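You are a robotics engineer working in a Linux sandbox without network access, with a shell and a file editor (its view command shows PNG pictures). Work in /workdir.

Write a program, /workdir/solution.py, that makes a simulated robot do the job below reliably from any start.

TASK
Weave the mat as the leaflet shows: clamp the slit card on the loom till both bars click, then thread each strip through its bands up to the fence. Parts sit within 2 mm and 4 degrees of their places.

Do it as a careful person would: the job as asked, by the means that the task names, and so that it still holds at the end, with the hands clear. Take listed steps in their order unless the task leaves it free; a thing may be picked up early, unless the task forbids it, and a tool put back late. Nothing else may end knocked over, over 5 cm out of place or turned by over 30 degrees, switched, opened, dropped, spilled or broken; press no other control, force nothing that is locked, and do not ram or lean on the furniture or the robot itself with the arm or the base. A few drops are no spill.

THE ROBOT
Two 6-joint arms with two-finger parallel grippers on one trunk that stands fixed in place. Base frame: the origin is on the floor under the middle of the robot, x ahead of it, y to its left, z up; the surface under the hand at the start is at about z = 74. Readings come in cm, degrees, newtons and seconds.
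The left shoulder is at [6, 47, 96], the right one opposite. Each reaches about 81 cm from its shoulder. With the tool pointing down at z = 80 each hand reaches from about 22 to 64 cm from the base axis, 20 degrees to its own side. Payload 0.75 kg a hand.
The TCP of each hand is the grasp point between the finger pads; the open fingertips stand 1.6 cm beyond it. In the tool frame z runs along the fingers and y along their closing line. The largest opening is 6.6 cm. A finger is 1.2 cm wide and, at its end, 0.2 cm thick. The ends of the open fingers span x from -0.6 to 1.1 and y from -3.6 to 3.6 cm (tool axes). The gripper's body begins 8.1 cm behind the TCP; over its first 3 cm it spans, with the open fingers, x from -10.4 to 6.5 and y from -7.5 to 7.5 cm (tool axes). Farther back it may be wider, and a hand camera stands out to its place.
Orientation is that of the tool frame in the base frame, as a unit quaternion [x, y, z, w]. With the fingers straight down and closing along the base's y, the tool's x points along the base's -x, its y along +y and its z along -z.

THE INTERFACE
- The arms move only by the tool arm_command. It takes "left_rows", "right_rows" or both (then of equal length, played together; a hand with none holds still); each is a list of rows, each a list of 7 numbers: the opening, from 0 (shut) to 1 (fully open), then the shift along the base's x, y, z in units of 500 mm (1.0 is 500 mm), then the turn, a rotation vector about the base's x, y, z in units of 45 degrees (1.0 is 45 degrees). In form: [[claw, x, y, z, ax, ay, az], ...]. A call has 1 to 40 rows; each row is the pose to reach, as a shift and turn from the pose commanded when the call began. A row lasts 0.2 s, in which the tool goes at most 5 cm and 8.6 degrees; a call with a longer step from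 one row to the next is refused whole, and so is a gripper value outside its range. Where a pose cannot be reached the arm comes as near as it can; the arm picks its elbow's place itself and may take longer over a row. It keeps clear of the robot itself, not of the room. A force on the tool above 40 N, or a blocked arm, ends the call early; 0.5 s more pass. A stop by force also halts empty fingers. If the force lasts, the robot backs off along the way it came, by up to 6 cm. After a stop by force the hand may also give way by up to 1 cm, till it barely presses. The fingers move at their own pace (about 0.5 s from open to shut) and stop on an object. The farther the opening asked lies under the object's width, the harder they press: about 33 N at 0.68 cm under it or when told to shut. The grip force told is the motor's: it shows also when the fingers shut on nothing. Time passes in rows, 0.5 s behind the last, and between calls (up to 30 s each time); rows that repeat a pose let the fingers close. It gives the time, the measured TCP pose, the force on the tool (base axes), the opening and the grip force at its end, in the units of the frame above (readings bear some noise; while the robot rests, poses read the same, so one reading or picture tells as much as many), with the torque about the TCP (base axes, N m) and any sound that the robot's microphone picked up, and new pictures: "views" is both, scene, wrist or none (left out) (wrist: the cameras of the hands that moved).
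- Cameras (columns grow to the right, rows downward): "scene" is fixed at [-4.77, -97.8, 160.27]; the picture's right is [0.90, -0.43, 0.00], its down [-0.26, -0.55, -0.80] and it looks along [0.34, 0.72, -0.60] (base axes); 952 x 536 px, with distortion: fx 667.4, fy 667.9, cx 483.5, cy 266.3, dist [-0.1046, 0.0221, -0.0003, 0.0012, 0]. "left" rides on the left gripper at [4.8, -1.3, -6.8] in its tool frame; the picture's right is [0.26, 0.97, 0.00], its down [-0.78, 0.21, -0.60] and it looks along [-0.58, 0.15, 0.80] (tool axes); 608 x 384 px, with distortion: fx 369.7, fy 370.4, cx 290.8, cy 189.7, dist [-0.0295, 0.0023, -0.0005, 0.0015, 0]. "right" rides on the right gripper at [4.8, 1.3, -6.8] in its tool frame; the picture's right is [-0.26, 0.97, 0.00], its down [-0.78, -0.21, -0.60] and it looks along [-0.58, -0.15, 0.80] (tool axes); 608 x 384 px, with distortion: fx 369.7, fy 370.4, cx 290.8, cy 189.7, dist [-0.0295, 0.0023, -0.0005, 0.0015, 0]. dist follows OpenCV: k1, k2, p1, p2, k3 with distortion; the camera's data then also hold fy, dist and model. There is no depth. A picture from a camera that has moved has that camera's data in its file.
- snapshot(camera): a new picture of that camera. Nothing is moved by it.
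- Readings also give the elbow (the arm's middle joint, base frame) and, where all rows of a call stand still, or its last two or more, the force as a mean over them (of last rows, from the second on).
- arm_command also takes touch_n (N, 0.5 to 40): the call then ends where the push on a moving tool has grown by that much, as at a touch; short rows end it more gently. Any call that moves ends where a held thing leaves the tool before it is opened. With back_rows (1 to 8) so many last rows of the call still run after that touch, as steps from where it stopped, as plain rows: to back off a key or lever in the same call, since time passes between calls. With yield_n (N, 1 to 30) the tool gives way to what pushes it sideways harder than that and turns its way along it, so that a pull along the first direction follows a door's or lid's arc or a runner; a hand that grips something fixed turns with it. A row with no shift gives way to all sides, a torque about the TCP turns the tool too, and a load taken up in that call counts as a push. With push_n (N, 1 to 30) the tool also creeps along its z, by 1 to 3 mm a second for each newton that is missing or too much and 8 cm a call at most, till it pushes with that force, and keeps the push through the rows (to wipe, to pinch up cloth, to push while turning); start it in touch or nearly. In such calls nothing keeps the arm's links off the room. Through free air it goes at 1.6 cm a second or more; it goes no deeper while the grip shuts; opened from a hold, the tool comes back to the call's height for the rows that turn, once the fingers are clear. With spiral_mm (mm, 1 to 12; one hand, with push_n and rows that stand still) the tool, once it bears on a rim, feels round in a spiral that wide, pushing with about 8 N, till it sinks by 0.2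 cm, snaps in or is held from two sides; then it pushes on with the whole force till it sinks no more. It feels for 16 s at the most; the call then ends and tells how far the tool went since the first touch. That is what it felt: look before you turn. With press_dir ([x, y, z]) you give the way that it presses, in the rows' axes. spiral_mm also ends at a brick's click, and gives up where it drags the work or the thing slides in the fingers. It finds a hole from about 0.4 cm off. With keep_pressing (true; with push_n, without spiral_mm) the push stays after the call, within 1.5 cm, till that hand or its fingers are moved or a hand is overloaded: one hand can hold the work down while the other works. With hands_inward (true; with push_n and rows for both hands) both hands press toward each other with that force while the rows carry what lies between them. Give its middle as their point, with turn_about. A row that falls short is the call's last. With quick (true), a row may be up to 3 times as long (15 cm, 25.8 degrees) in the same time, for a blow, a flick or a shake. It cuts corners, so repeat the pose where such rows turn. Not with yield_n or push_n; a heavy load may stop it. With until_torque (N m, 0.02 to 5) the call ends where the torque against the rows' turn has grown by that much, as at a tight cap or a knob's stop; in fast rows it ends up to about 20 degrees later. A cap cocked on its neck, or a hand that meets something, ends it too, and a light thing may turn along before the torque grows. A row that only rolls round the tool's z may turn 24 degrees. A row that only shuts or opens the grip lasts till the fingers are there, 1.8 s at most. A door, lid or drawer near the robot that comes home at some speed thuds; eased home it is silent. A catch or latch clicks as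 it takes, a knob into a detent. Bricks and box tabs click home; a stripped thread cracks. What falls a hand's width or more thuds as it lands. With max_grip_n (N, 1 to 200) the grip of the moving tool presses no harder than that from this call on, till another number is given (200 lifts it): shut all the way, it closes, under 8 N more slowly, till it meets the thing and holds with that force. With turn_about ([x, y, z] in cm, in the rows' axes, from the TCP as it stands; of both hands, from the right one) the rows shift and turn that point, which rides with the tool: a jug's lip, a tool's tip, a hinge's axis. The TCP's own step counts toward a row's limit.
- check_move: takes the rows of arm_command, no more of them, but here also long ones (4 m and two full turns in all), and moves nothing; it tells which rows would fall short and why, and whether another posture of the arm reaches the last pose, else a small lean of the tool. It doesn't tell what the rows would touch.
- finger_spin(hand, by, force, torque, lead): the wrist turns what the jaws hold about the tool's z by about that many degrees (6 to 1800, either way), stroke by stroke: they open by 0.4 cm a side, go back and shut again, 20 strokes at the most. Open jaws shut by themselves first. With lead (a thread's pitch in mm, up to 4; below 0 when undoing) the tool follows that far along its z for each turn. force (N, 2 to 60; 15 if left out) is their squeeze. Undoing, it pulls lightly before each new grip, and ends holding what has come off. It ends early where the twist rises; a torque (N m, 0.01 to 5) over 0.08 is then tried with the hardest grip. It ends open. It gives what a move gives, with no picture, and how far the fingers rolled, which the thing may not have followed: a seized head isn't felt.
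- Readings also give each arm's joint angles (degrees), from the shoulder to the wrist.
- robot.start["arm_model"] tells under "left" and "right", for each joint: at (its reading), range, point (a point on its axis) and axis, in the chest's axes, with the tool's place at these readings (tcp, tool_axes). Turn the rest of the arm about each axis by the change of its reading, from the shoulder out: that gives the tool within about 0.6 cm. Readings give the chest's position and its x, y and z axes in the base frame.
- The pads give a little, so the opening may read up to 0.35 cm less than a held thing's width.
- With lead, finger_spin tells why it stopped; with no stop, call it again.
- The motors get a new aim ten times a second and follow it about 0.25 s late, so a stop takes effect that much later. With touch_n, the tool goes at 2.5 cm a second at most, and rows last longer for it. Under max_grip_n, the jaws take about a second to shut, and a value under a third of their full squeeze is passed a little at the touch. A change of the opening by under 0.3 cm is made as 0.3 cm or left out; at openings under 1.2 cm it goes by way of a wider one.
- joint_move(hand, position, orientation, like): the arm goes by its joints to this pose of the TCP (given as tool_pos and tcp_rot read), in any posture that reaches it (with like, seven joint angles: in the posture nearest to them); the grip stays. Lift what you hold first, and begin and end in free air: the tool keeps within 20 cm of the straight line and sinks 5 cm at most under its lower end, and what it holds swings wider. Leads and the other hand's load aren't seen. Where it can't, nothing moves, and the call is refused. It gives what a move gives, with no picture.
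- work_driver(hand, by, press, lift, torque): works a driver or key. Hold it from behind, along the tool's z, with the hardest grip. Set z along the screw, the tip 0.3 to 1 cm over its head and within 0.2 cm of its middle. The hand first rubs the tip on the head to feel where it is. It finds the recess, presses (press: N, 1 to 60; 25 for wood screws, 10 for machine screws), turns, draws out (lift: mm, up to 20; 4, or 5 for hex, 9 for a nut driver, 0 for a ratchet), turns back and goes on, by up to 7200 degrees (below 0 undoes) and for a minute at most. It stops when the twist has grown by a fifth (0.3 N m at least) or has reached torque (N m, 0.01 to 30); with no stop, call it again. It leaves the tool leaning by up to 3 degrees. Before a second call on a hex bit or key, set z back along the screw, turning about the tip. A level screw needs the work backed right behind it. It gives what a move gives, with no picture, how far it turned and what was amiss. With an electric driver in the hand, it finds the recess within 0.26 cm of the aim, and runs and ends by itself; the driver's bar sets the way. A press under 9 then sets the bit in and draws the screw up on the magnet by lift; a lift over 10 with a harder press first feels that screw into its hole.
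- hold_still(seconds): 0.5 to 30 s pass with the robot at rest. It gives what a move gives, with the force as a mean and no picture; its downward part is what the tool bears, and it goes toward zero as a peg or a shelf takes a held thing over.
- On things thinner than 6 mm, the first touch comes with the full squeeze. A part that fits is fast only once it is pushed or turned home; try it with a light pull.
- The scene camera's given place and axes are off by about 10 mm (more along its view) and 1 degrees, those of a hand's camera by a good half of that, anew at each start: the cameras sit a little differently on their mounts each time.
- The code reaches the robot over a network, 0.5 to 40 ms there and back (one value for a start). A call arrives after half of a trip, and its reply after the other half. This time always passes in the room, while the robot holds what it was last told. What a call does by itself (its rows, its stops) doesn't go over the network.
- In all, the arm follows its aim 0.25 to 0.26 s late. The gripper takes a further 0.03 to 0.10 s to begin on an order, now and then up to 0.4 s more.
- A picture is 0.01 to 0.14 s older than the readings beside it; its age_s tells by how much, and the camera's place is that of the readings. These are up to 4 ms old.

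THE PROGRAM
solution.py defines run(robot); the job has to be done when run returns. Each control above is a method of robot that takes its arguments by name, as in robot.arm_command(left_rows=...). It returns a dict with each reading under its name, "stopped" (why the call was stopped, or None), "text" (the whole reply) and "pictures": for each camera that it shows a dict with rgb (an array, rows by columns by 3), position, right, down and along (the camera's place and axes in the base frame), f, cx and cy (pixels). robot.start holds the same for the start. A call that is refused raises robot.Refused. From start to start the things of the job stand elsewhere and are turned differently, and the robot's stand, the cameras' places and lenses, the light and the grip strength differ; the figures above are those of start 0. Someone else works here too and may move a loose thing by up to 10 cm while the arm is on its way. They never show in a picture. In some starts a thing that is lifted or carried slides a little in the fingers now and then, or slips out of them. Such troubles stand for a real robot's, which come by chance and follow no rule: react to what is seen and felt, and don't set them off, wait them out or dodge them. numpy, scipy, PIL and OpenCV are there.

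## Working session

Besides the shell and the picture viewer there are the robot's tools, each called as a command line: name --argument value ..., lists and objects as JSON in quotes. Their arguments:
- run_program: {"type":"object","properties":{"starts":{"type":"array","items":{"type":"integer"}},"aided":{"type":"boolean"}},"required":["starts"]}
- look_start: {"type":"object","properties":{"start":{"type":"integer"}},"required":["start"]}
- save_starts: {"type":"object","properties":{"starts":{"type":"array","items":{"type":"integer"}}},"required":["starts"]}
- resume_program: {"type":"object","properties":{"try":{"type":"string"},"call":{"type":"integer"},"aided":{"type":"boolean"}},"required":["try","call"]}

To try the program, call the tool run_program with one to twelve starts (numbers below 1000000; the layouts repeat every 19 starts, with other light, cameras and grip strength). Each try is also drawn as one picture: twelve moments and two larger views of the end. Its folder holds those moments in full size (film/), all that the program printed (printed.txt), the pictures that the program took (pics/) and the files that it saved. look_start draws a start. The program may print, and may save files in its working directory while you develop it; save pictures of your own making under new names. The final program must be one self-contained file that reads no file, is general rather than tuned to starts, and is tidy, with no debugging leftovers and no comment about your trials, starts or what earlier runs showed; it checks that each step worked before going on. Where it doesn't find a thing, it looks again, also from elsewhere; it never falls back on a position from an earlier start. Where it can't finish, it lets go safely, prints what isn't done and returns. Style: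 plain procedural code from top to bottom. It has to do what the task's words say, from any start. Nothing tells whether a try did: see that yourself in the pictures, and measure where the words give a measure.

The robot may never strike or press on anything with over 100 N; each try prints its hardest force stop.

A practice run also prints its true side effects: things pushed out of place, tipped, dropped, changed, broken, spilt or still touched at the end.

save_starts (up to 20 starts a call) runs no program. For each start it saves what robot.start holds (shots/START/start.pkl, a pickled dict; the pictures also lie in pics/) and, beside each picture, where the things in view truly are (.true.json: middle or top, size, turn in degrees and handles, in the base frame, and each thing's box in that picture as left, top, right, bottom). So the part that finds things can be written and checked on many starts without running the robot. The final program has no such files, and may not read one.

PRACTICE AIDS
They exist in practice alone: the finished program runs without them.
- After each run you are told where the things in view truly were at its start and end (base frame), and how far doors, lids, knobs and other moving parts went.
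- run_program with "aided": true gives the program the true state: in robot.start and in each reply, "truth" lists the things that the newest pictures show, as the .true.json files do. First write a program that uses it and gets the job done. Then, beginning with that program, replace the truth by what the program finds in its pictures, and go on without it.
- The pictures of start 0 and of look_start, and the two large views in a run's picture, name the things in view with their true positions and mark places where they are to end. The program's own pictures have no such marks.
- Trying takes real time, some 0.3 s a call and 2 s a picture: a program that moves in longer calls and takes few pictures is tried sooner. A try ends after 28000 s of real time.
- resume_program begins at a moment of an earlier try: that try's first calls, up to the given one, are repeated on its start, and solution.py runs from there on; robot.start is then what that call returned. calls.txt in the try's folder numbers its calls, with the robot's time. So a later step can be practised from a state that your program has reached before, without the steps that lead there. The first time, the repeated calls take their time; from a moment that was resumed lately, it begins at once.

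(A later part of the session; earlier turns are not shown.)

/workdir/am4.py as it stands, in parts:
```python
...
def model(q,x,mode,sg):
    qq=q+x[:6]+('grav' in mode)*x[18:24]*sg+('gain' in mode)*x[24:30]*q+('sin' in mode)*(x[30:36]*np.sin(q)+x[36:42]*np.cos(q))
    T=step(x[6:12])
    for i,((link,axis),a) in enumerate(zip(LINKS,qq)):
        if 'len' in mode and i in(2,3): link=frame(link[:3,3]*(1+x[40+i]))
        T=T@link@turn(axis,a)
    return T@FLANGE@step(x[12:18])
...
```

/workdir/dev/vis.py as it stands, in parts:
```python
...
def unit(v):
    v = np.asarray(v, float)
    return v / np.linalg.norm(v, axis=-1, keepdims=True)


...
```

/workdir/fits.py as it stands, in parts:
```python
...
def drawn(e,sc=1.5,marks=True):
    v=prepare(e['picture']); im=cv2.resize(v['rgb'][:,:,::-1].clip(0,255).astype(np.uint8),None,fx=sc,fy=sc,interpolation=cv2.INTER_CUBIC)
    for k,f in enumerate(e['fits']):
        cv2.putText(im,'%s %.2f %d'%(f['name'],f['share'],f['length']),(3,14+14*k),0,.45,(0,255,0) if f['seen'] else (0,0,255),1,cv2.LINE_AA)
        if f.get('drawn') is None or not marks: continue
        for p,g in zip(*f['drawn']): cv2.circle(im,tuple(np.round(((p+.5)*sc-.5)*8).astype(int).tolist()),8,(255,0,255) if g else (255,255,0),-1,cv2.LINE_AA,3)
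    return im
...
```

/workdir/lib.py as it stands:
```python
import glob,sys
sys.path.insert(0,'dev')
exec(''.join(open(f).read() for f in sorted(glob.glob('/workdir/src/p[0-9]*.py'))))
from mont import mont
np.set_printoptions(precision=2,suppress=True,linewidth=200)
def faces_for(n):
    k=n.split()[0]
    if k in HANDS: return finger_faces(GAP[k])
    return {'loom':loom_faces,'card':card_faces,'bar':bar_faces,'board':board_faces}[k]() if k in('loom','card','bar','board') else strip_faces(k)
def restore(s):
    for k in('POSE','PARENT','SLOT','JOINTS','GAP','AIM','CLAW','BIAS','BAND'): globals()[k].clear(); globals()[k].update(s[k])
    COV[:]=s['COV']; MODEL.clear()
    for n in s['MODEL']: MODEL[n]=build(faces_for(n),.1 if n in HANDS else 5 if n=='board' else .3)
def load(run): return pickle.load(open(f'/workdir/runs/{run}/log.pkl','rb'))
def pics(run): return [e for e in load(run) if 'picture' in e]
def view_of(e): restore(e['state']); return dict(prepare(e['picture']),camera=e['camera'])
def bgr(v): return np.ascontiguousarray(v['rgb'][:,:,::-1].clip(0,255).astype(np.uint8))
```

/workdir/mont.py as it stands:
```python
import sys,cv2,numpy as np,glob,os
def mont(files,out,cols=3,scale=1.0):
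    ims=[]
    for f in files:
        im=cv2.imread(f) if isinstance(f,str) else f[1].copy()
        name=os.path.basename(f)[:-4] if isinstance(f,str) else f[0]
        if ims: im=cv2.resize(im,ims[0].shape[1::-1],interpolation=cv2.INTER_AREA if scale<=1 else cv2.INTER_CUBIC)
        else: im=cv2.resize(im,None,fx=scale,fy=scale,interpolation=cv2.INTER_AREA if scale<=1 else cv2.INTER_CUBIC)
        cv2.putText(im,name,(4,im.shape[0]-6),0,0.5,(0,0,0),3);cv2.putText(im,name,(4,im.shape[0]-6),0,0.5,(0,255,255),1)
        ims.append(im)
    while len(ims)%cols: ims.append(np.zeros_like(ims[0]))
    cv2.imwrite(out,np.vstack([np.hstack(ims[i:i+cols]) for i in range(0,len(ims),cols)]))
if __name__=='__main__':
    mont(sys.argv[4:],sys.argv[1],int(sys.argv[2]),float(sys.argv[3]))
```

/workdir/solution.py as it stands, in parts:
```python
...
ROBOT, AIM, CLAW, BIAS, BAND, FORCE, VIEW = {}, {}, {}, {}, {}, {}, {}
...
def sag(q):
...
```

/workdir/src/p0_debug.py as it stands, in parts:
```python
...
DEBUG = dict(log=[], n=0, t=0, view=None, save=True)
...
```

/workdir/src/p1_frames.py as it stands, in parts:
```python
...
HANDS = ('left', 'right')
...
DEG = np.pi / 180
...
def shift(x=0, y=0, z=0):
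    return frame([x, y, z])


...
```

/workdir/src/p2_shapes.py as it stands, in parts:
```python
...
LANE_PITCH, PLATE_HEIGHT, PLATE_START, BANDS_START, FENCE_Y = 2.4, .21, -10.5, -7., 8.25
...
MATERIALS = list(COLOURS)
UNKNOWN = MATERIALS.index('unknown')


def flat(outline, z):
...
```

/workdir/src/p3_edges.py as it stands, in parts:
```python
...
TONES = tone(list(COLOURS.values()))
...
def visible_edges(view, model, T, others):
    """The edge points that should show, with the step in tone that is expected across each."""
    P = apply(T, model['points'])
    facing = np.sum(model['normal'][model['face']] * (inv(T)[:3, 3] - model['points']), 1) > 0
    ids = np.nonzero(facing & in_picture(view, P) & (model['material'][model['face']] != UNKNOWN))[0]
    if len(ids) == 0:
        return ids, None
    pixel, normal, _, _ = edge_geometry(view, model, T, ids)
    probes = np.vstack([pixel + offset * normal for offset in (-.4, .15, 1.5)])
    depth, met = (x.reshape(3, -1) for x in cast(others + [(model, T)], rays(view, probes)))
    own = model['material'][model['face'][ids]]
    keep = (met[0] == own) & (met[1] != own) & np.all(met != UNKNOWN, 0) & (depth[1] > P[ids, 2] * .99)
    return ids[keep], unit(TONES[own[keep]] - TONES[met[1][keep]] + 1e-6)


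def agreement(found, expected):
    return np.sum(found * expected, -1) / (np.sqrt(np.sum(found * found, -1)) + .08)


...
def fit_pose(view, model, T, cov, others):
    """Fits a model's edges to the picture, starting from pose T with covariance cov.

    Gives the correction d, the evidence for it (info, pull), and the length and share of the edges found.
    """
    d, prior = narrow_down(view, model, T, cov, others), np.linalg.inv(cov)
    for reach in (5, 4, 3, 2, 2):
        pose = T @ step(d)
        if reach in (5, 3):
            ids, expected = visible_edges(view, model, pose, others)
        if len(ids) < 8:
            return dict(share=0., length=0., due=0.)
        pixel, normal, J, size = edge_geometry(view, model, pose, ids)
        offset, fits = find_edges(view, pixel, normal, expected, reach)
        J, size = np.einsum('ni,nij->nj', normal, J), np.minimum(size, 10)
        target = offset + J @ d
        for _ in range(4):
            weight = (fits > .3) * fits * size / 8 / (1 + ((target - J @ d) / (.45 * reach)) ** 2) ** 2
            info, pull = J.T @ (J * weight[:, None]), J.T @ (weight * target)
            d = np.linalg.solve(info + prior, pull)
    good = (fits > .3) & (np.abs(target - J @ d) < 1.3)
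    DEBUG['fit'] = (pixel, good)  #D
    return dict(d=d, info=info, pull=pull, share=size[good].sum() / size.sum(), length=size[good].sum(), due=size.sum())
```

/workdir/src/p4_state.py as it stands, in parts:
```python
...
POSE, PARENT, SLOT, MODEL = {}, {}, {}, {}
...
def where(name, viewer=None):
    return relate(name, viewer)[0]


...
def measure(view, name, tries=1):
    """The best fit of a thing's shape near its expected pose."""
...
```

```bash
cd /workdir && python3 - <<'EOF'
from lib import *
L=load('010_start10')
for e in L:
    if 'r' in e and (e['n'] in(10,30,50,60,70,80,100,150) or 181<=e['n']<=218): h='right'; print(e['n'],'q',e['q'][h]/DEG,'lag',(e['aim'][h]-e['q'][h]+sag(e['q'][h]))/DEG,'bias',e['bias'][h][:3]/DEG,'band',e['band'][h][:3]/DEG)
EOF
grep -E "settle right" runs/010_start10/said.txt | head -12
```

```text
10 q [52.15 23.29  4.47  0.35 41.83 71.13] lag [ 0.45  0.71 -0.47 -0.17  0.12  0.38] bias [-0.04 -0.01 -0.06] band [0.24 0.71 0.38]
30 q [ 18.77  32.9  -14.66  52.94  79.99  34.77] lag [ 0.24  0.56 -0.28 -0.15  0.13  0.31] bias [ 0.03  0.05 -0.08] band [0.25 0.69 0.37]
60 q [ 11.23  53.37 -37.74  15.09  72.72 -82.5 ] lag [ 0.03 -0.7  -0.89 -0.06  0.46  0.24] bias [0.07 0.05 0.09] band [0.23 0.71 0.41]
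70 q [ 32.35  58.21 -46.59  16.72  71.49 -58.83] lag [-0.09 -0.77 -0.02  0.03  0.22 -0.3 ] bias [-0.01 -0.04  0.17] band [0.22 0.73 0.36]
181 q [ 22.34  12.65  33.51  64.63  55.84 -62.45] lag [-0.29 -1.29 -0.04 -0.1   0.62  0.82] bias [-0.08 -0.13  0.07] band [0.25 0.84 0.34]
182 q [ 22.34  12.64  33.51  64.62  55.85 -62.43] lag [-0.29 -1.27 -0.04 -0.09  0.61  0.8 ] bias [-0.08 -0.13  0.07] band [0.25 0.84 0.34]
187 q [ 21.7   16.25  18.94   3.02  50.11 -21.3 ] lag [ 0.3  -0.43 -0.   -0.05  0.8   0.82] bias [-0.08 -0.13  0.07] band [0.25 0.84 0.34]
188 q [12.21 33.28  1.23  6.94 65.5  11.08] lag [-0.11 -0.7  -0.03 -0.02  0.45  0.83] bias [-0.05 -0.23 -0.03] band [0.26 0.8  0.3 ]
189 q [12.23 36.39  1.77  6.92 61.67 11.3 ] lag [ 0.44 -0.63  0.89 -0.06  0.05  0.52] bias [ 0.   -0.33  0.04] band [0.24 0.76 0.27]
190 q [12.28 36.35  1.92  6.79 61.59 11.18] lag [ 0.46 -2.16  0.88  0.06  0.09  0.03] bias [ 0.05 -0.43  0.14] band [0.26 0.72 0.31]
191 q [12.46 36.09  2.27  6.97 61.46 11.37] lag [ 0.32 -2.04  0.67  0.01  0.27  0.32] bias [ 0.09 -0.53  0.24] band [0.27 0.76 0.35]
192 q [12.52 35.91  2.19  6.88 61.62 10.92] lag [-0.12 -1.97  0.68 -0.09  0.23  0.16] bias [ 0.08 -0.6   0.26] band [0.27 0.8  0.36]
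193 q [12.54 35.85  2.28  6.81 61.58 11.43] lag [-0.29 -1.96  0.7   0.07  0.11  0.5 ] bias [ 0.08 -0.6   0.28] band [0.27 0.84 0.36]
194 q [12.32 35.8   2.25  7.01 61.65 11.11] lag [-0.12 -1.95  0.61 -0.06  0.09  0.05] bias [ 0.05 -0.6   0.29] band [0.28 0.88 0.37]
195 q [12.35 38.13  2.65  7.15 59.16 11.03] lag [ 0.32 -0.11  0.55 -0.23 -0.09  0.39] bias [ 0.08 -0.6   0.29] band [0.27 0.92 0.37]
196 q [12.45 38.11  2.43  6.81 59.1  11.22] lag [ 0.29 -1.88  0.02  0.   -0.1   0.46] bias [ 0.08 -0.6   0.26] band [0.27 0.88 0.36]
197 q [12.42 38.09  2.5   7.03 58.79 11.05] lag [ 0.05 -1.9   0.68  0.03  0.17  0.02] bias [ 0.08 -0.6   0.29] band [0.27 0.92 0.35]
198 q [12.42 38.07  2.5   7.03 58.8  11.05] lag [ 0.12 -1.92  0.51 -0.17  0.45  0.57] bias [ 0.08 -0.6   0.3 ] band [0.27 0.96 0.35]
199 q [12.41 38.04  2.54  7.02 58.8  11.04] lag [ 0.13 -1.93  0.47 -0.19  0.51  0.57] bias [ 0.08 -0.6   0.3 ] band [0.27 0.99 0.35]
200 q [12.45 38.02  2.55  6.94 59.06 11.14] lag [ 0.12 -1.93  0.34 -0.12  0.31  0.5 ] bias [ 0.08 -0.6   0.3 ] band [0.27 1.03 0.35]
202 q [12.46 37.95  2.57  6.82 59.24 11.11] lag [ 0.11 -1.87  0.32  0.    0.13  0.53] bias [ 0.08 -0.6   0.3 ] band [0.27 1.06 0.35]
203 q [12.45 32.67  2.14  6.48 65.03 11.74] lag [ 0.04 -1.89 -0.48  0.12  0.94  0.21] bias [ 0.08 -0.6   0.3 ] band [0.27 1.06 0.35]
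205 q [19.34 32.    3.88  8.56 63.61 19.28] lag [ 0.6  -1.98  0.54 -0.23  0.17  1.15] bias [ 0.08 -0.6   0.2 ] band [0.27 1.08 0.39]
206 q [19.36 31.95  3.92  8.56 63.63 19.3 ] lag [ 0.58 -1.93  0.5  -0.23  0.15  1.13] bias [ 0.14 -0.6   0.19] band [0.29 1.11 0.39]
207 q [18.68 33.87  4.58  8.57 62.12 18.46] lag [-0.14 -0.73  0.74 -0.35 -0.09  0.22] bias [ 0.14 -0.6   0.19] band [0.29 1.11 0.39]
209 q [18.63 33.22  4.7   8.35 61.72 18.65] lag [ 0.29 -2.15  0.71 -0.2   0.08  0.83] bias [ 0.15 -0.6   0.23] band [0.29 1.07 0.4 ]
210 q [18.74 32.99  4.92  8.26 61.4  18.8 ] lag [ 0.33 -1.96  0.44  0.08  0.63  0.36] bias [ 0.15 -0.6   0.25] band [0.29 1.11 0.41]
211 q [18.73 33.01  4.8   8.42 61.71 18.38] lag [ 0.02 -2.01 -0.18  0.    0.54  0.39] bias [ 0.15 -0.6   0.25] band [0.29 1.14 0.41]
212 q [18.96 34.34  4.24  8.55 61.49 19.29] lag [ 0.78 -0.43 -0.05 -0.01  0.14  0.76] bias [ 0.15 -0.6   0.25] band [0.29 1.16 0.41]
213 q [19.91 33.78  3.93  8.57 61.79 19.71] lag [ 0.42 -1.94 -0.26 -0.01  0.46  0.88] bias [ 0.15 -0.6   0.25] band [0.29 1.16 0.41]
214 q [20.72 35.2   2.6   8.83 62.41 20.89] lag [ 0.77 -0.47 -0.01  0.    0.28  0.8 ] bias [ 0.15 -0.6   0.25] band [0.29 1.16 0.41]
215 q [22.16 35.02  1.4   9.14 63.08 21.83] lag [ 0.47 -2.03  0.06 -0.18  0.06  0.94] bias [ 0.15 -0.6   0.25] band [0.29 1.16 0.41]
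216 q [22.8  36.44 -0.07  9.22 63.79 22.95] lag [ 0.96 -0.49  0.32 -0.12 -0.23  0.9 ] bias [ 0.15 -0.6   0.25] band [0.29 1.16 0.41]
217 q [22.88 36.16 -0.66  8.62 64.2  23.77] lag [ 1.98 -1.89 -0.37  0.68 -0.25  1.14] bias [ 0.15 -0.6   0.25] band [0.29 1.16 0.41]
  86.0 #51 settle right 1 [0.08, -0.03, 0.06]
  91.9 #57 settle right 6 [0.02, -0.04, -0.04]
 109.5 #72 settle right 8 [0.04, 0.09, 0.18, 0.03, 0.09, 0.19]
 124.9 #88 settle right 1 [-0.0, 0.02, 0.1]
 240.9 #194 settle right 6 [-0.1, -0.06, -0.31]
 247.1 #200 settle right 6 [-0.14, -0.02, -0.22]
 260.2 #211 settle right 3 [-0.17, -0.01, -0.22, -0.09, -0.01, -0.21]
 274.8 #224 settle right 3 [-0.15, -0.02, -0.08, -0.13, -0.01, -0.08]
 293.8 #240 settle right 3 [-0.01, -0.1, -0.11, -0.06, -0.1, -0.05]
 306.4 #251 settle right 1 [-0.1, 0.04, -0.06, -0.05, 0.04, -0.02]
 319.1 #263 settle right 3 [-0.15, -0.12, -0.53, -0.14, -0.12, -0.46]
 340.5 #280 settle right 1 [0.06, -0.05, -0.06, 0.07, -0.05, -0.08]
```

```bash
cd /workdir && python3 - <<'EOF'
from lib import *
L=load('010_start10')
for e in L:
    if 'r' in e and (112<=e['n']<=122):
        for h in HANDS: print(e['n'],h[0],'q',e['q'][h]/DEG,'aim-q',(e['aim'][h]-e['q'][h])/DEG,'sag',sag(e['q'][h])[1:5]/DEG)
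# lag statistics per arm when sliding
for run in ['010_start7','010_start17','010_start12','009_start8','009_start4','009_start2','009_start5','008_start18']:
    L=[e for e in load(run) if 'r' in e and e['n']<150 and len(e['aim'])==2]
    for h in HANDS:
        q=np.array([e['q'][h] for e in L]); lag=np.array([e['aim'][h]-e['q'][h]+sag(e['q'][h]) for e in L])[1:]/DEG; dq=np.diff(q,axis=0)/DEG
        up=[np.median(lag[dq[:,j]>.2,j]) for j in range(6)]; dn=[np.median(lag[dq[:,j]<-.2,j]) for j in range(6)]
        print(run,h[0],'bias',np.add(up,dn)/2,'band',np.subtract(up,dn)/2)
EOF
```

```text
113 l q [-19.5   67.27 -54.5  -26.6   71.96  78.44] aim-q [ 0.04 -2.   -0.23 -0.11 -0.71 -0.12] sag [1.5  0.56 0.18 0.01]
113 r q [ 38.56  57.91 -54.66   4.41  73.62   0.57] aim-q [ 0.   -1.96 -0.75  0.1   0.22  0.29] sag [ 1.48  0.58 -0.04  0.04]
114 l q [-19.5   64.24 -57.49 -25.65  77.27  75.75] aim-q [ 0.02 -3.25  0.65 -0.23 -0.48  0.04] sag [1.5  0.57 0.18 0.02]
114 r q [ 38.57  58.05 -55.02   4.18  73.91   0.63] aim-q [-0.   -2.11 -0.39  0.33 -0.07  0.22] sag [ 1.48  0.58 -0.04  0.04]
115 l q [-19.52  64.24 -57.53 -25.59  77.4   75.69] aim-q [ 0.01 -0.    0.04 -0.06 -0.13  0.06] sag [1.5  0.57 0.18 0.02]
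115 r q [ 38.57  58.05 -55.02   4.18  73.91   0.63] aim-q [-0.   -2.11 -0.39  0.33 -0.07  0.22] sag [ 1.48  0.58 -0.04  0.04]
116 l q [-19.47  63.5  -68.73 -24.94  85.96  71.77] aim-q [-0.03 -3.11  5.61 -0.14 -2.96  1.06] sag [1.5  0.58 0.18 0.04]
116 r q [ 38.63  57.94 -54.8    4.02  73.73   0.71] aim-q [-0.07 -1.99 -0.61  0.5   0.12  0.14] sag [ 1.48  0.58 -0.04  0.04]
117 l q [-19.47  63.63 -69.05 -24.93  86.13  71.69] aim-q [-0.03 -3.24  5.93 -0.14 -3.13  1.14] sag [1.5  0.58 0.18 0.04]
117 r q [ 38.63  57.94 -54.8    4.02  73.73   0.71] aim-q [-0.07 -1.99 -0.61  0.5   0.12  0.14] sag [ 1.48  0.58 -0.04  0.04]
121 l q [-23.65  52.67 -48.65  -2.13  80.9   66.52] aim-q [-0.36 -1.78  2.27  0.36 -1.25 -0.99] sag [ 1.43  0.57 -0.04  0.02]
121 r q [ 38.63  57.94 -54.8    4.02  73.73   0.71] aim-q [-0.07 -1.99 -0.61  0.5   0.12  0.14] sag [ 1.48  0.58 -0.04  0.04]
122 l q [-23.77  61.87 -58.48  -9.45  77.37  70.49] aim-q [-0.4   0.55 -0.01  0.04 -0.61 -0.47] sag [1.5  0.58 0.03 0.04]
122 r q [ 38.63  57.94 -54.8    4.02  73.73   0.71] aim-q [-0.07 -1.99 -0.61  0.5   0.12  0.14] sag [ 1.48  0.58 -0.04  0.04]
010_start7 l bias [-0.03 -0.02 -0.12 -0.05 -0.05  0.02] band [ 0.25  0.68  0.42  0.02 -0.06  0.22]
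010_start7 r bias [ 0.01  0.35 -0.02  0.02  0.04  0.02] band [ 0.17  0.58  0.18  0.12 -0.09  0.29]
010_start17 l bias [-0.01  0.05  0.02 -0.   -0.06 -0.02] band [0.27 0.69 0.19 0.1  0.01 0.26]
010_start17 r bias [-0.04  0.09 -0.1   0.06  0.04  0.  ] band [ 0.22  0.58  0.4  -0.02  0.05  0.24]
010_start12 l bias [-0.02  0.01 -0.1   0.05 -0.03 -0.07] band [ 0.19  0.69  0.24 -0.02 -0.1   0.25]
010_start12 r bias [-0.02  0.27 -0.24  0.07 -0.    0.01] band [0.18 0.46 0.1  0.08 0.06 0.29]
009_start8 l bias [ 0.03 -0.02  0.06 -0.04  0.03 -0.06] band [0.22 0.73 0.22 0.03 0.03 0.12]
009_start8 r bias [-0.06  0.36 -0.31  0.14  0.07  0.03] band [0.22 0.6  0.28 0.08 0.06 0.22]
009_start4 l bias [-0.02 -0.03  0.07 -0.02 -0.1  -0.14] band [ 0.27  0.73  0.12  0.05 -0.05  0.2 ]
009_start4 r bias [-0.04  0.06 -0.13  0.05 -0.02  0.01] band [0.25 0.67 0.44 0.07 0.11 0.27]
009_start2 l bias [-0.02  0.22 -0.25 -0.05  0.14 -0.  ] band [ 0.21  0.74  0.3  -0.01 -0.09  0.16]
009_start2 r bias [-0.01  0.09  0.03  0.05  0.08 -0.09] band [0.18 0.69 0.26 0.17 0.11 0.37]
009_start5 l bias [ 0.03  0.1  -0.01 -0.12 -0.04  0.12] band [0.31 0.56 0.41 0.12 0.06 0.32]
009_start5 r bias [-0.04  0.31 -0.14  0.13 -0.04  0.01] band [0.25 0.69 0.37 0.1  0.08 0.31]
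008_start18 l bias [-0.01  0.01 -0.12 -0.03 -0.03  0.06] band [0.27 0.75 0.44 0.04 0.02 0.23]
008_start18 r bias [ 0.01  0.1  -0.09  0.05 -0.13 -0.03] band [0.24 0.7  0.27 0.05 0.   0.32]
```

```bash
cd /workdir
python3 - <<'EOF'
from lib import *
import pickle
s=pickle.load(open('shots/0/start.pkl','rb'))
m=s['arm_model']['left']; print([(j['range'],np.round(j['axis'],2).tolist()) for j in (m['joints'] if 'joints' in m else m)])
for run in ['010_start7','009_start8','009_start2']:
    L=[e for e in load(run) if 'r' in e and len(e['aim'])==2]
    for h in HANDS:
        q=np.array([e['q'][h] for e in L])/DEG; r=np.array([e['r'][h+'_joint angles'] for e in L]); a=np.array([e['aim'][h]+sag(e['q'][h]) for e in L])/DEG
        sg=np.sign([np.corrcoef(q[:,j],r[:,j])[0,1] for j in range(6)]); d=q-sg*r
        far=q[:,2]<-45
        print(run,h,sg,np.median(d[~far],0),'sd',d[~far].std(0),'far',far.sum(),np.median(d[far],0),d[far].std(0))
EOF
```

```text
Traceback (most recent call last):
  File "<stdin>", line 4, in <module>
TypeError: string indices must be integers, not 'str'
```

```bash
cd /workdir && python3 - <<'EOF'
from lib import *
import pickle
s=pickle.load(open('shots/0/start.pkl','rb'))
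m=s['arm_model']['left']; print(str(m)[:1200])
for run in ['010_start7','009_start8','009_start2']:
    L=[e for e in load(run) if 'r' in e and len(e['aim'])==2]
    for h in HANDS:
        q=np.array([e['q'][h] for e in L])/DEG; r=np.array([e['r'][h+'_joint angles'] for e in L]); a=np.array([e['aim'][h]+sag(e['q'][h]) for e in L])/DEG
        sg=np.sign([np.corrcoef(q[:,j],r[:,j])[0,1] for j in range(6)]); d=q-sg*r
        far=q[:,2]<-45
        print(run,h,sg,np.median(d[~far],0),'sd',d[~far].std(0),'far',far.sum(),np.median(d[far],0),d[far].std(0))
EOF
```

```text
{'at': [55.37, 34.96, 0.0, 43.82, 0.06, 102.61, 55.12], 'range': [[-175.0, 175.0], [-104.0, 70.0], [0.0, 0.0], [2.0, 178.0], [-175.0, 175.0], [-105.0, 126.0], [-175.0, 175.0]], 'point': [[6.0, 47.0, -4.81], [6.0, 47.0, 0.0], [6.0, 47.0, 0.0], [18.54, 28.84, 21.17], [29.69, 12.7, 25.06], [35.26, 4.62, 27.01], [35.11, 4.83, 16.54]], 'axis': [[0.0, 0.0, -1.0], [0.8229, 0.5683, 0.0], [0.0, 0.0, 0.0], [0.8229, 0.5683, 0.0], [-0.5574, 0.8071, -0.1945], [0.823, 0.5681, -0.001], [0.0147, -0.0195, 0.9997]], 'slides': [False, False, False, False, False, False, False], 'tcp': [34.98, 5.01, 7.04], 'tool_axes': [[-0.9999, 0.0036, 0.014], [0.0039, 0.9998, 0.0195], [-0.0139, 0.0195, -0.9997]]}
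numpy/lib/_function_base_impl.py:3065: RuntimeWarning: invalid value encountered in divide
  c /= stddev[:, None]
numpy/lib/_function_base_impl.py:3066: RuntimeWarning: invalid value encountered in divide
  c /= stddev[None, :]
Traceback (most recent call last):
  File "<stdin>", line 9, in <module>
ValueError: operands could not be broadcast together with shapes (6,) (529,7) 
```

```bash
cd /workdir && python3 - <<'EOF'
from lib import *
for run in ['010_start7','009_start8','009_start2']:
    L=[e for e in load(run) if 'r' in e and len(e['aim'])==2]
    for h in HANDS:
        q=np.array([e['q'][h] for e in L])/DEG; r=np.array([e['r'][h+'_joint angles'] for e in L])[:,[0,1,3,4,5,6]]; a=np.array([e['aim'][h]+sag(e['q'][h]) for e in L])/DEG
        sg=np.sign([np.corrcoef(q[:,j],r[:,j])[0,1] for j in range(6)]); d=q-sg*r
        far=q[:,2]<-45
        print(run,h[0],sg,np.median(d[~far],0),'sd',d[~far].std(0),'far',far.sum(),np.median(d[far],0),d[far].std(0))
L=[e for e in load('010_start7') if 'r' in e and 100<e['n']<116]
for e in L: print(e['n'],e['r']['right_joint angles'],e['r']['right_tool_pos'],e['q']['right']/DEG)
EOF
```

```text
010_start7 l [-1.  1.  1. -1.  1. -1.] [  0.02  -0.05 -89.96  -0.02  -0.     0.01] sd [0.02 0.04 0.04 0.06 0.05 0.07] far 37 [  0.    -0.01 -89.99  -0.02  -0.08  -0.02] [0.03 0.11 0.21 0.06 0.15 0.07]
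010_start7 r [1. 1. 1. 1. 1. 1.] [ -0.     0.   -90.01   0.04   0.03   0.02] sd [0.04 0.04 0.07 0.07 0.08 0.08] far 33 [ -0.01  -0.03 -89.93   0.02  -0.12   0.06] [0.04 0.12 0.24 0.07 0.17 0.05]
009_start8 l [-1.  1.  1. -1.  1. -1.] [  0.01  -0.02 -89.99  -0.04  -0.06  -0.03] sd [0.04 0.06 0.08 0.06 0.08 0.07] far 65 [ -0.     0.01 -90.02  -0.03  -0.01   0.  ] [0.03 0.08 0.17 0.06 0.11 0.05]
009_start8 r [1. 1. 1. 1. 1. 1.] [  0.    -0.01 -90.01   0.01  -0.01   0.05] sd [0.04 0.04 0.06 0.11 0.07 0.11] far 67 [ -0.01  -0.03 -89.94   0.04  -0.06   0.03] [0.03 0.1  0.19 0.07 0.14 0.05]
009_start2 l [-1.  1.  1. -1.  1. -1.] [  0.02  -0.03 -89.95  -0.02  -0.06  -0.02] sd [0.04 0.05 0.09 0.07 0.09 0.09] far 83 [ -0.    -0.04 -89.92  -0.01  -0.07  -0.03] [0.04 0.12 0.22 0.08 0.16 0.07]
009_start2 r [1. 1. 1. 1. 1. 1.] [  0.01  -0.01 -89.99  -0.01  -0.03   0.06] sd [0.04 0.05 0.1  0.07 0.1  0.09] far 30 [ -0.01  -0.   -89.98   0.04  -0.04   0.05] [0.03 0.08 0.15 0.05 0.13 0.06]
101 [59.0, 61.7, 0.0, 26.6, 0.1, 89.1, 2.1] [36.91, 4.57, 85.91] [ 59.04  61.72 -63.42   0.08  89.13   2.16]
102 [59.0, 61.7, 0.0, 26.5, 0.1, 89.2, 2.1] [36.91, 4.59, 85.96] [ 59.03  61.46 -63.01   0.12  88.82   2.16]
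103 [59.0, 61.7, 0.0, 26.5, 0.1, 89.2, 2.1] [36.91, 4.6, 85.99] [ 59.04  61.53 -63.2    0.12  88.94   2.17]
104 [59.0, 61.7, 0.0, 26.5, 0.1, 89.2, 2.1] [36.91, 4.61, 86.01] [ 59.04  61.59 -63.37   0.12  89.04   2.17]
105 [59.0, 61.7, 0.0, 26.4, 0.1, 89.2, 2.1] [36.92, 4.61, 86.03] [ 59.06  61.39 -63.01   0.06  88.78   2.18]
106 [59.0, 61.7, 0.0, 26.4, 0.1, 89.2, 2.1] [36.92, 4.63, 86.06] [ 59.07  61.52 -63.31   0.06  88.96   2.19]
107 [59.0, 61.7, 0.0, 26.4, 0.1, 89.2, 2.1] [36.92, 4.64, 86.08] [ 59.07  61.58 -63.48   0.06  89.06   2.2 ]
108 [59.0, 61.7, 0.0, 26.4, 0.1, 89.2, 2.1] [36.92, 4.64, 86.1] [ 59.07  61.59 -63.53   0.06  89.11   2.2 ]
110 [59.0, 61.6, 0.0, 26.3, 0.1, 89.2, 2.1] [36.94, 4.65, 86.12] [ 59.03  61.58 -63.55   0.16  89.08   2.15]
111 [59.0, 61.6, 0.0, 26.3, 0.1, 89.2, 2.1] [36.94, 4.66, 86.15] [ 59.03  61.65 -63.75   0.16  89.2    2.16]
113 [60.3, 36.1, 0.0, 73.5, -26.0, 43.1, 68.0] [41.13, 2.48, 90.21] [ 60.3   36.12 -16.5  -26.09  43.07  68.12]
114 [60.3, 36.0, 0.0, 73.6, -26.0, 43.0, 68.0] [41.14, 2.46, 90.25] [ 60.28  36.07 -16.49 -26.06  43.09  68.07]
```

```bash
cd /workdir && sed -n '/#62 place roll/,/#77 press lean/p' runs/009_start8/said.txt | cut -c1-140; sed -n '/#57 place roll/,/#71 press lean/p' runs/009_start4/said.txt | cut -c1-140;  sed -n '/#73 place roll/,$p' runs/009_start5/said.txt | cut -c1-140; python3 - <<'EOF'
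import pickle,sys
from fits import *
ims=[]
for run,ns in(('009_start8',(62,74)),('009_start4',(57,68)),('009_start5',(73,85))):
    L=[e for e in pickle.load(open(f'runs/{run}/log.pkl','rb')) if 'picture' in e and ns[0]<=e['n']<=ns[1]]
    p=[f for f in L[1]['fits'] if f['name']=='bar 2'][0]['drawn'][0].mean(0)*2.4
    x,y=int(np.clip(p[0]-270,0,608*2.4-540)),int(np.clip(p[1]-170,0,384*2.4-340))
    for e in (L[0],L[1],L[-1]): ims.append((run[-6:]+' #%d'%e['n'],drawn(e,2.4)[y:y+340,x:x+540].copy()))
mont(ims,'my/a.png',3,1)
EOF
```

```text
 107.8 #62 place roll 0
 110.9 #63 settle right 1 [-0.02, -0.06, 0.03, -0.02, -0.06, 0.09]
 110.9 #64 look left ['loom', 'card', 'red 1', 'yellow 1', 'red 2', 'blue 2', 'bar 2']
 112.3 #65 1.4 [-0.11, -0.02, 1.37, -0.05, 0.24, 0.06] [-10.6, -11.3, -0.3]
 113.2 #66 1.2 [-0.06, -0.15, 1.02, -0.3, 0.34, -0.19] [-3.2, -4.7, 0.4]
 114.1 #67 1.0 [0.03, -0.09, 1.02, -0.13, -0.01, 0.1] [4.4, 5.3, -0.9]
 115.1 #69 0.8 [-0.06, -0.06, 0.94, -0.14, 0.18, -0.22] [-0.1, 0.1, 4.0]
 116.0 #70 0.5 [-0.07, -0.05, 0.94, 0.03, 0.16, 0.01] [-1.3, -0.1, 7.7]
 117.0 #72 0.1 [-0.06, -0.05, 0.93, 0.03, 0.16, 0.01] [-3.0, -3.3, 11.1]
 117.0 #73 TRUE [42.1, 3.8, 79.6] -90.0 1 [78.9, 80.4] {'left': 6.6, 'right': 1.5}
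 121.9 #77 look left ['loom', 'card', 'red 1', 'yellow 1', 'blue 2', 'bar 2']
 121.9 #77 bar 2 [-8.6, -0.05, 0.39, 0.22, -1.12, -0.19]
 121.9 #77 TRUE [41.9, 3.6, 78.7] -90.0 0 [78.0, 79.4] {'left': 6.6, 'right': 6.6}
 121.9 #77 press lean 12
  97.8 #57 place roll 10
  99.3 #58 settle right 1 [0.02, -0.04, 0.02, 0.02, -0.04, 0.02]
  99.3 #59 look left ['loom', 'card', 'blue 2']
 100.5 #60 1.4 [0.22, -0.1, 1.29, -0.12, 0.22, -0.1] [8.1, 5.6, -0.5]
 101.4 #61 1.2 [0.13, -0.12, 1.2, -0.2, 0.3, -0.07] [-10.7, -7.1, 0.2]
 102.3 #62 1.0 [0.23, -0.04, 1.0, 0.08, -0.13, 0.11] [-4.2, -2.2, 2.7]
 103.3 #64 0.8 [0.21, -0.02, 0.94, -0.1, 0.2, -0.02] [-12.6, -8.3, 3.8]
 104.2 #65 0.5 [0.18, -0.03, 0.95, 0.08, -0.13, 0.11] [10.4, 6.9, 1.8]
 104.2 #67 TRUE [59.0, -6.3, 79.5] -90.0 11 [78.7, 80.4] {'left': 6.61, 'right': 1.48}
 108.8 #71 look left ['loom', 'card', 'blue 2', 'bar 2']
 108.8 #71 bar 2 [8.62, 0.15, 0.55, 0.5, -6.65, -0.02]
 108.8 #71 TRUE [59.1, -6.4, 78.7] -90.0 0 [78.0, 79.4] {'left': 6.61, 'right': 6.57}
 108.8 #71 press lean 24
 116.5 #73 place roll 4
 119.4 #74 settle right 1 [0.04, -0.06, -0.03, 0.08, -0.06, -0.03]
 119.4 #75 look left ['loom', 'card', 'red 1', 'blue 2', 'bar 2']
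 120.8 #76 1.4 [0.11, -0.06, 1.33, -0.02, -0.13, -0.23] [-8.9, -11.7, 1.3]
 121.8 #77 1.2 [0.12, -0.09, 1.18, -0.09, -0.09, -0.05] [-6.3, -9.0, 1.6]
 122.7 #78 1.0 [0.16, 0.0, 1.21, 0.23, -0.24, -0.2] [-1.8, -3.6, 0.7]
 123.6 #80 0.8 [0.21, 0.06, 1.1, 0.17, -0.05, 0.14] [-7.8, -12.5, 3.4]
 124.5 #81 0.5 [0.24, 0.08, 1.08, 0.4, -0.28, -0.04] [7.9, 11.0, 1.8]
 125.7 #83 0.1 [0.28, 0.08, 1.08, 0.47, -0.33, -0.22] [-0.8, -3.4, 12.1]
 125.7 #84 TRUE [42.2, 8.8, 79.7] -90.0 5 [79.0, 80.5] {'left': 6.6, 'right': 1.48}
 127.2 #85 TROUBLE the right arm does not reach
```

View /workdir/my/a.png

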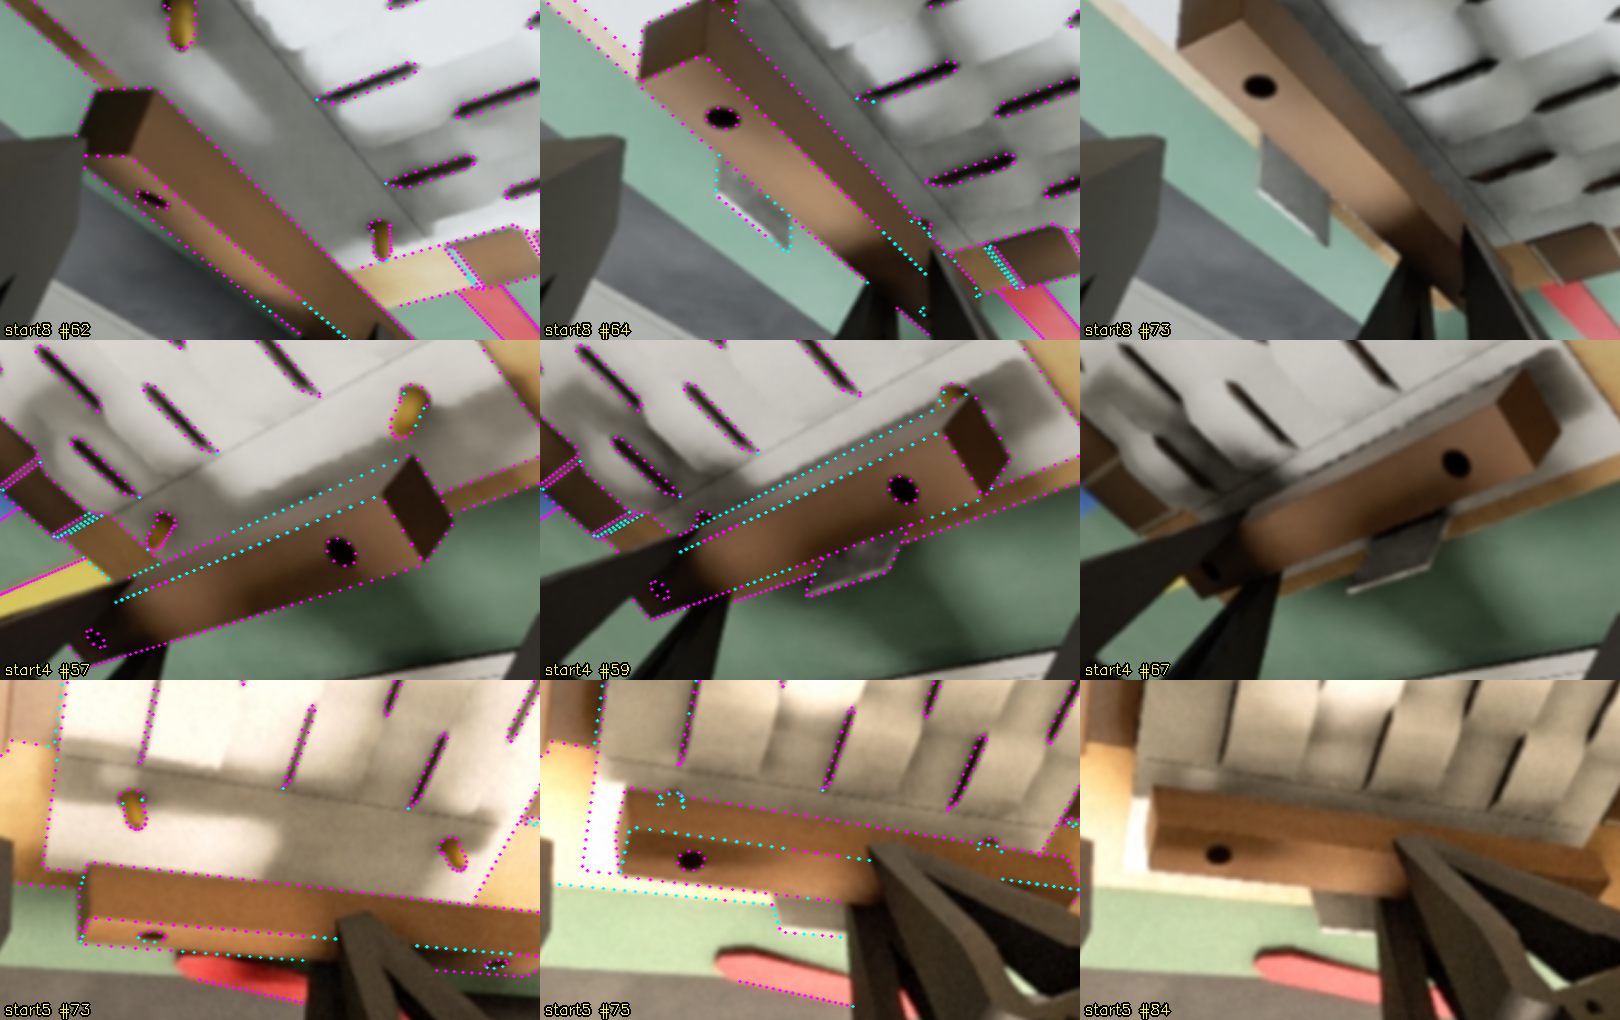

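```bash
cd /workdir && cp -r src dev/src_v1 && python3 - <<'EOF'
p='src/p2_shapes.py'; s=open(p).read()
s=s.replace("UNKNOWN = MATERIALS.index('unknown')\n","UNKNOWN = MATERIALS.index('unknown')\nSTUFF = np.array([material.split()[0] for material in MATERIALS])\n")
open(p,'w').write(s)
p='src/p3_edges.py'; s=open(p).read()
s=s.replace('''    """The edge points that should show, with the step in tone that is expected across each."""''','''    """The edge points that should show, with the expected step in tone; at a crease, none is expected."""''')
s=s.replace('''    return ids[keep], unit(TONES[own[keep]] - TONES[met[1][keep]] + 1e-6)
''','''    own, beyond = own[keep], met[1][keep]
    return ids[keep], unit(TONES[own] - TONES[beyond] + 1e-6) * (STUFF[own] != STUFF[beyond])[:, None]
''')
s=s.replace('''    return np.sum(found * expected, -1) / (np.sqrt(np.sum(found * found, -1)) + .08)
''','''    strength = np.sqrt(np.sum(found * found, -1))
    return np.where(expected.any(-1), np.sum(found * expected, -1), .7 * strength) / (strength + .08)
''')
a=s.index("    good = (fits > .3) & (np.abs(target")
s=s[:a]+'''    good, firm = (fits > .3) & (np.abs(target - J @ d) < 1.3), size * expected.any(1)
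    lengthwise = np.abs(model['along'][ids, 1]) > .95
    share = min((firm[good & way].sum() + 10) / (firm[way].sum() + 10) for way in (lengthwise, ~lengthwise))
    DEBUG['fit'] = (pixel, good)  #D
    return dict(d=d, info=info, pull=pull, share=share, length=firm[good].sum(), due=firm.sum())


'''
open(p,'w').write(s)
EOF
cat > t3.py <<'EOF'
from lib import *
rng=np.random.default_rng(1); out=[]
for run,last in(('009_start8',170),('009_start4',154),('010_start17',170),('010_start7',170),('009_start2',155),('008_start1',145)):
    for e in pics(run)[9:]:
        if e['n']>last or not e['fits']: continue
        v=view_of(e)
        for f in e['fits']:
            n=f['name']
            if f['due']<200: continue
            m=measure(v,n,2); out.append((run,e['n'],n,0,m['share'],m['length'],m['due'],f['share']))
            T=POSE[n]; d=rng.uniform(1.2,4)*rng.choice([-1,1]); POSE[n]=T@(shift(0,d) if rng.random()<.6 else shift(*unit(rng.normal(size=2))*d)); m=measure(v,n,2); POSE[n]=T
            out.append((run,e['n'],n,1,m['share'],m['length'],m['due'],d))
pickle.dump(out,open('dev/t3.pkl','wb'))
for k in('loom','card','bar','red','blue','yellow'):
    for dec in(0,1):
        s=np.array([o[4] for o in out if o[2].startswith(k) and o[3]==dec and o[6]>150]); print(k,dec,len(s),np.percentile(s,[0,2,5,10,25,50,75,90,95,98,100]))
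for o in out:
    if (o[3]==0 and o[4]<.5 and o[6]>150): print(o[:4],np.round(o[4:],2))
EOF
export OPENBLAS_NUM_THREADS=1; time python3 t3.py
```

```text
loom 0 113 [0.08 0.12 0.36 0.46 0.55 0.71 0.85 0.91 0.95 0.97 0.99]
loom 1 112 [0.01 0.02 0.02 0.03 0.05 0.09 0.18 0.39 0.49 0.59 0.68]
card 0 114 [0.44 0.61 0.74 0.78 0.83 0.9  0.94 0.96 0.98 0.99 1.  ]
card 1 111 [0.01 0.03 0.04 0.06 0.1  0.17 0.32 0.58 0.77 0.86 0.91]
bar 0 117 [0.04 0.34 0.42 0.54 0.66 0.83 0.94 1.   1.   1.   1.  ]
bar 1 112 [0.02 0.03 0.05 0.06 0.1  0.15 0.25 0.47 0.85 0.97 1.  ]
red 0 40 [0.3  0.36 0.42 0.6  0.81 0.9  0.98 1.   1.   1.   1.  ]
red 1 33 [0.01 0.02 0.02 0.02 0.09 0.19 0.27 0.46 0.53 0.58 0.65]
blue 0 46 [0.49 0.59 0.66 0.76 0.85 0.94 0.99 1.   1.   1.   1.  ]
blue 1 43 [0.01 0.02 0.03 0.04 0.09 0.2  0.31 0.53 0.71 1.   1.  ]
yellow 0 51 [0.03 0.03 0.49 0.57 0.74 0.92 0.98 1.   1.   1.   1.  ]
yellow 1 46 [0.02 0.02 0.03 0.04 0.09 0.22 0.44 0.71 0.88 0.97 0.97]
('009_start8', 27, 'loom', 0) [   0.19  675.65 1156.93    0.62]
('009_start8', 122, 'bar 1', 0) [  0.4  255.96 470.82   0.54]
('009_start8', 149, 'blue 1', 0) [  0.49 268.64 281.32   0.94]
('009_start8', 153, 'loom', 0) [  0.48 233.23 275.83   0.89]
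('009_start8', 164, 'red 1', 0) [  0.37 450.8  541.71   0.89]
('009_start4', 26, 'loom', 0) [   0.4   703.31 1052.79    0.77]
('009_start4', 55, 'bar 2', 0) [  0.38  72.7  162.13   0.66]
('009_start4', 59, 'bar 2', 0) [  0.39 232.21 410.08   0.47]
('009_start4', 92, 'bar 2', 0) [  0.49 134.57 205.18   0.57]
('009_start4', 101, 'bar 1', 0) [  0.49  91.3  181.58   0.67]
('009_start4', 133, 'loom', 0) [  0.35 189.16 359.67   0.54]
('009_start4', 137, 'loom', 0) [  0.1  323.15 556.94   0.73]
('009_start4', 138, 'red 1', 0) [  0.3   61.46 227.9    0.29]
('009_start4', 148, 'yellow 2', 0) [  0.47 122.94 271.17   0.45]
('010_start17', 16, 'loom', 0) [  0.47 311.15 501.28   0.7 ]
('010_start17', 52, 'loom', 0) [  0.39 225.36 290.57   0.92]
('010_start17', 52, 'bar 2', 0) [  0.22 230.1  646.43   0.64]
('010_start17', 67, 'bar 2', 0) [  0.43 137.39 211.32   0.73]
('010_start17', 89, 'loom', 0) [  0.48 496.51 740.32   0.69]
('010_start17', 153, 'loom', 0) [  0.08  85.42 200.04   0.74]
('010_start7', 16, 'loom', 0) [  0.44 360.94 473.24   0.77]
('010_start7', 28, 'loom', 0) [  0.46 300.41 552.02   0.44]
('010_start7', 62, 'loom', 0) [  0.49 562.8  960.57   0.67]
('010_start7', 67, 'loom', 0) [  0.47 492.05 858.53   0.68]
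('010_start7', 80, 'loom', 0) [  0.49 546.35 937.16   0.69]
('009_start2', 35, 'loom', 0) [   0.5  1184.42 1684.19    0.66]
('009_start2', 52, 'yellow 1', 0) [  0.03   0.   424.25   0.  ]
('009_start2', 59, 'loom', 0) [  0.09   7.21 257.31   0.41]
('009_start2', 59, 'yellow 1', 0) [  0.03   0.   410.3    0.  ]
('009_start2', 81, 'loom', 0) [  0.35 193.92 353.38   0.73]
('009_start2', 128, 'loom', 0) [  0.37 295.25 571.67   0.59]
('009_start2', 128, 'card', 0) [  0.44 203.59 280.17   0.71]
('009_start2', 145, 'red 1', 0) [  0.43 150.   378.42   0.44]
('008_start1', 25, 'loom', 0) [   0.45 1245.11 1737.82    0.72]
('008_start1', 46, 'bar 2', 0) [  0.04  82.5  584.26   0.49]
('008_start1', 61, 'bar 2', 0) [  0.31 133.96 188.7    0.81]
real	1m59.784s
user	1m59.391s
sys	0m0.460s
```

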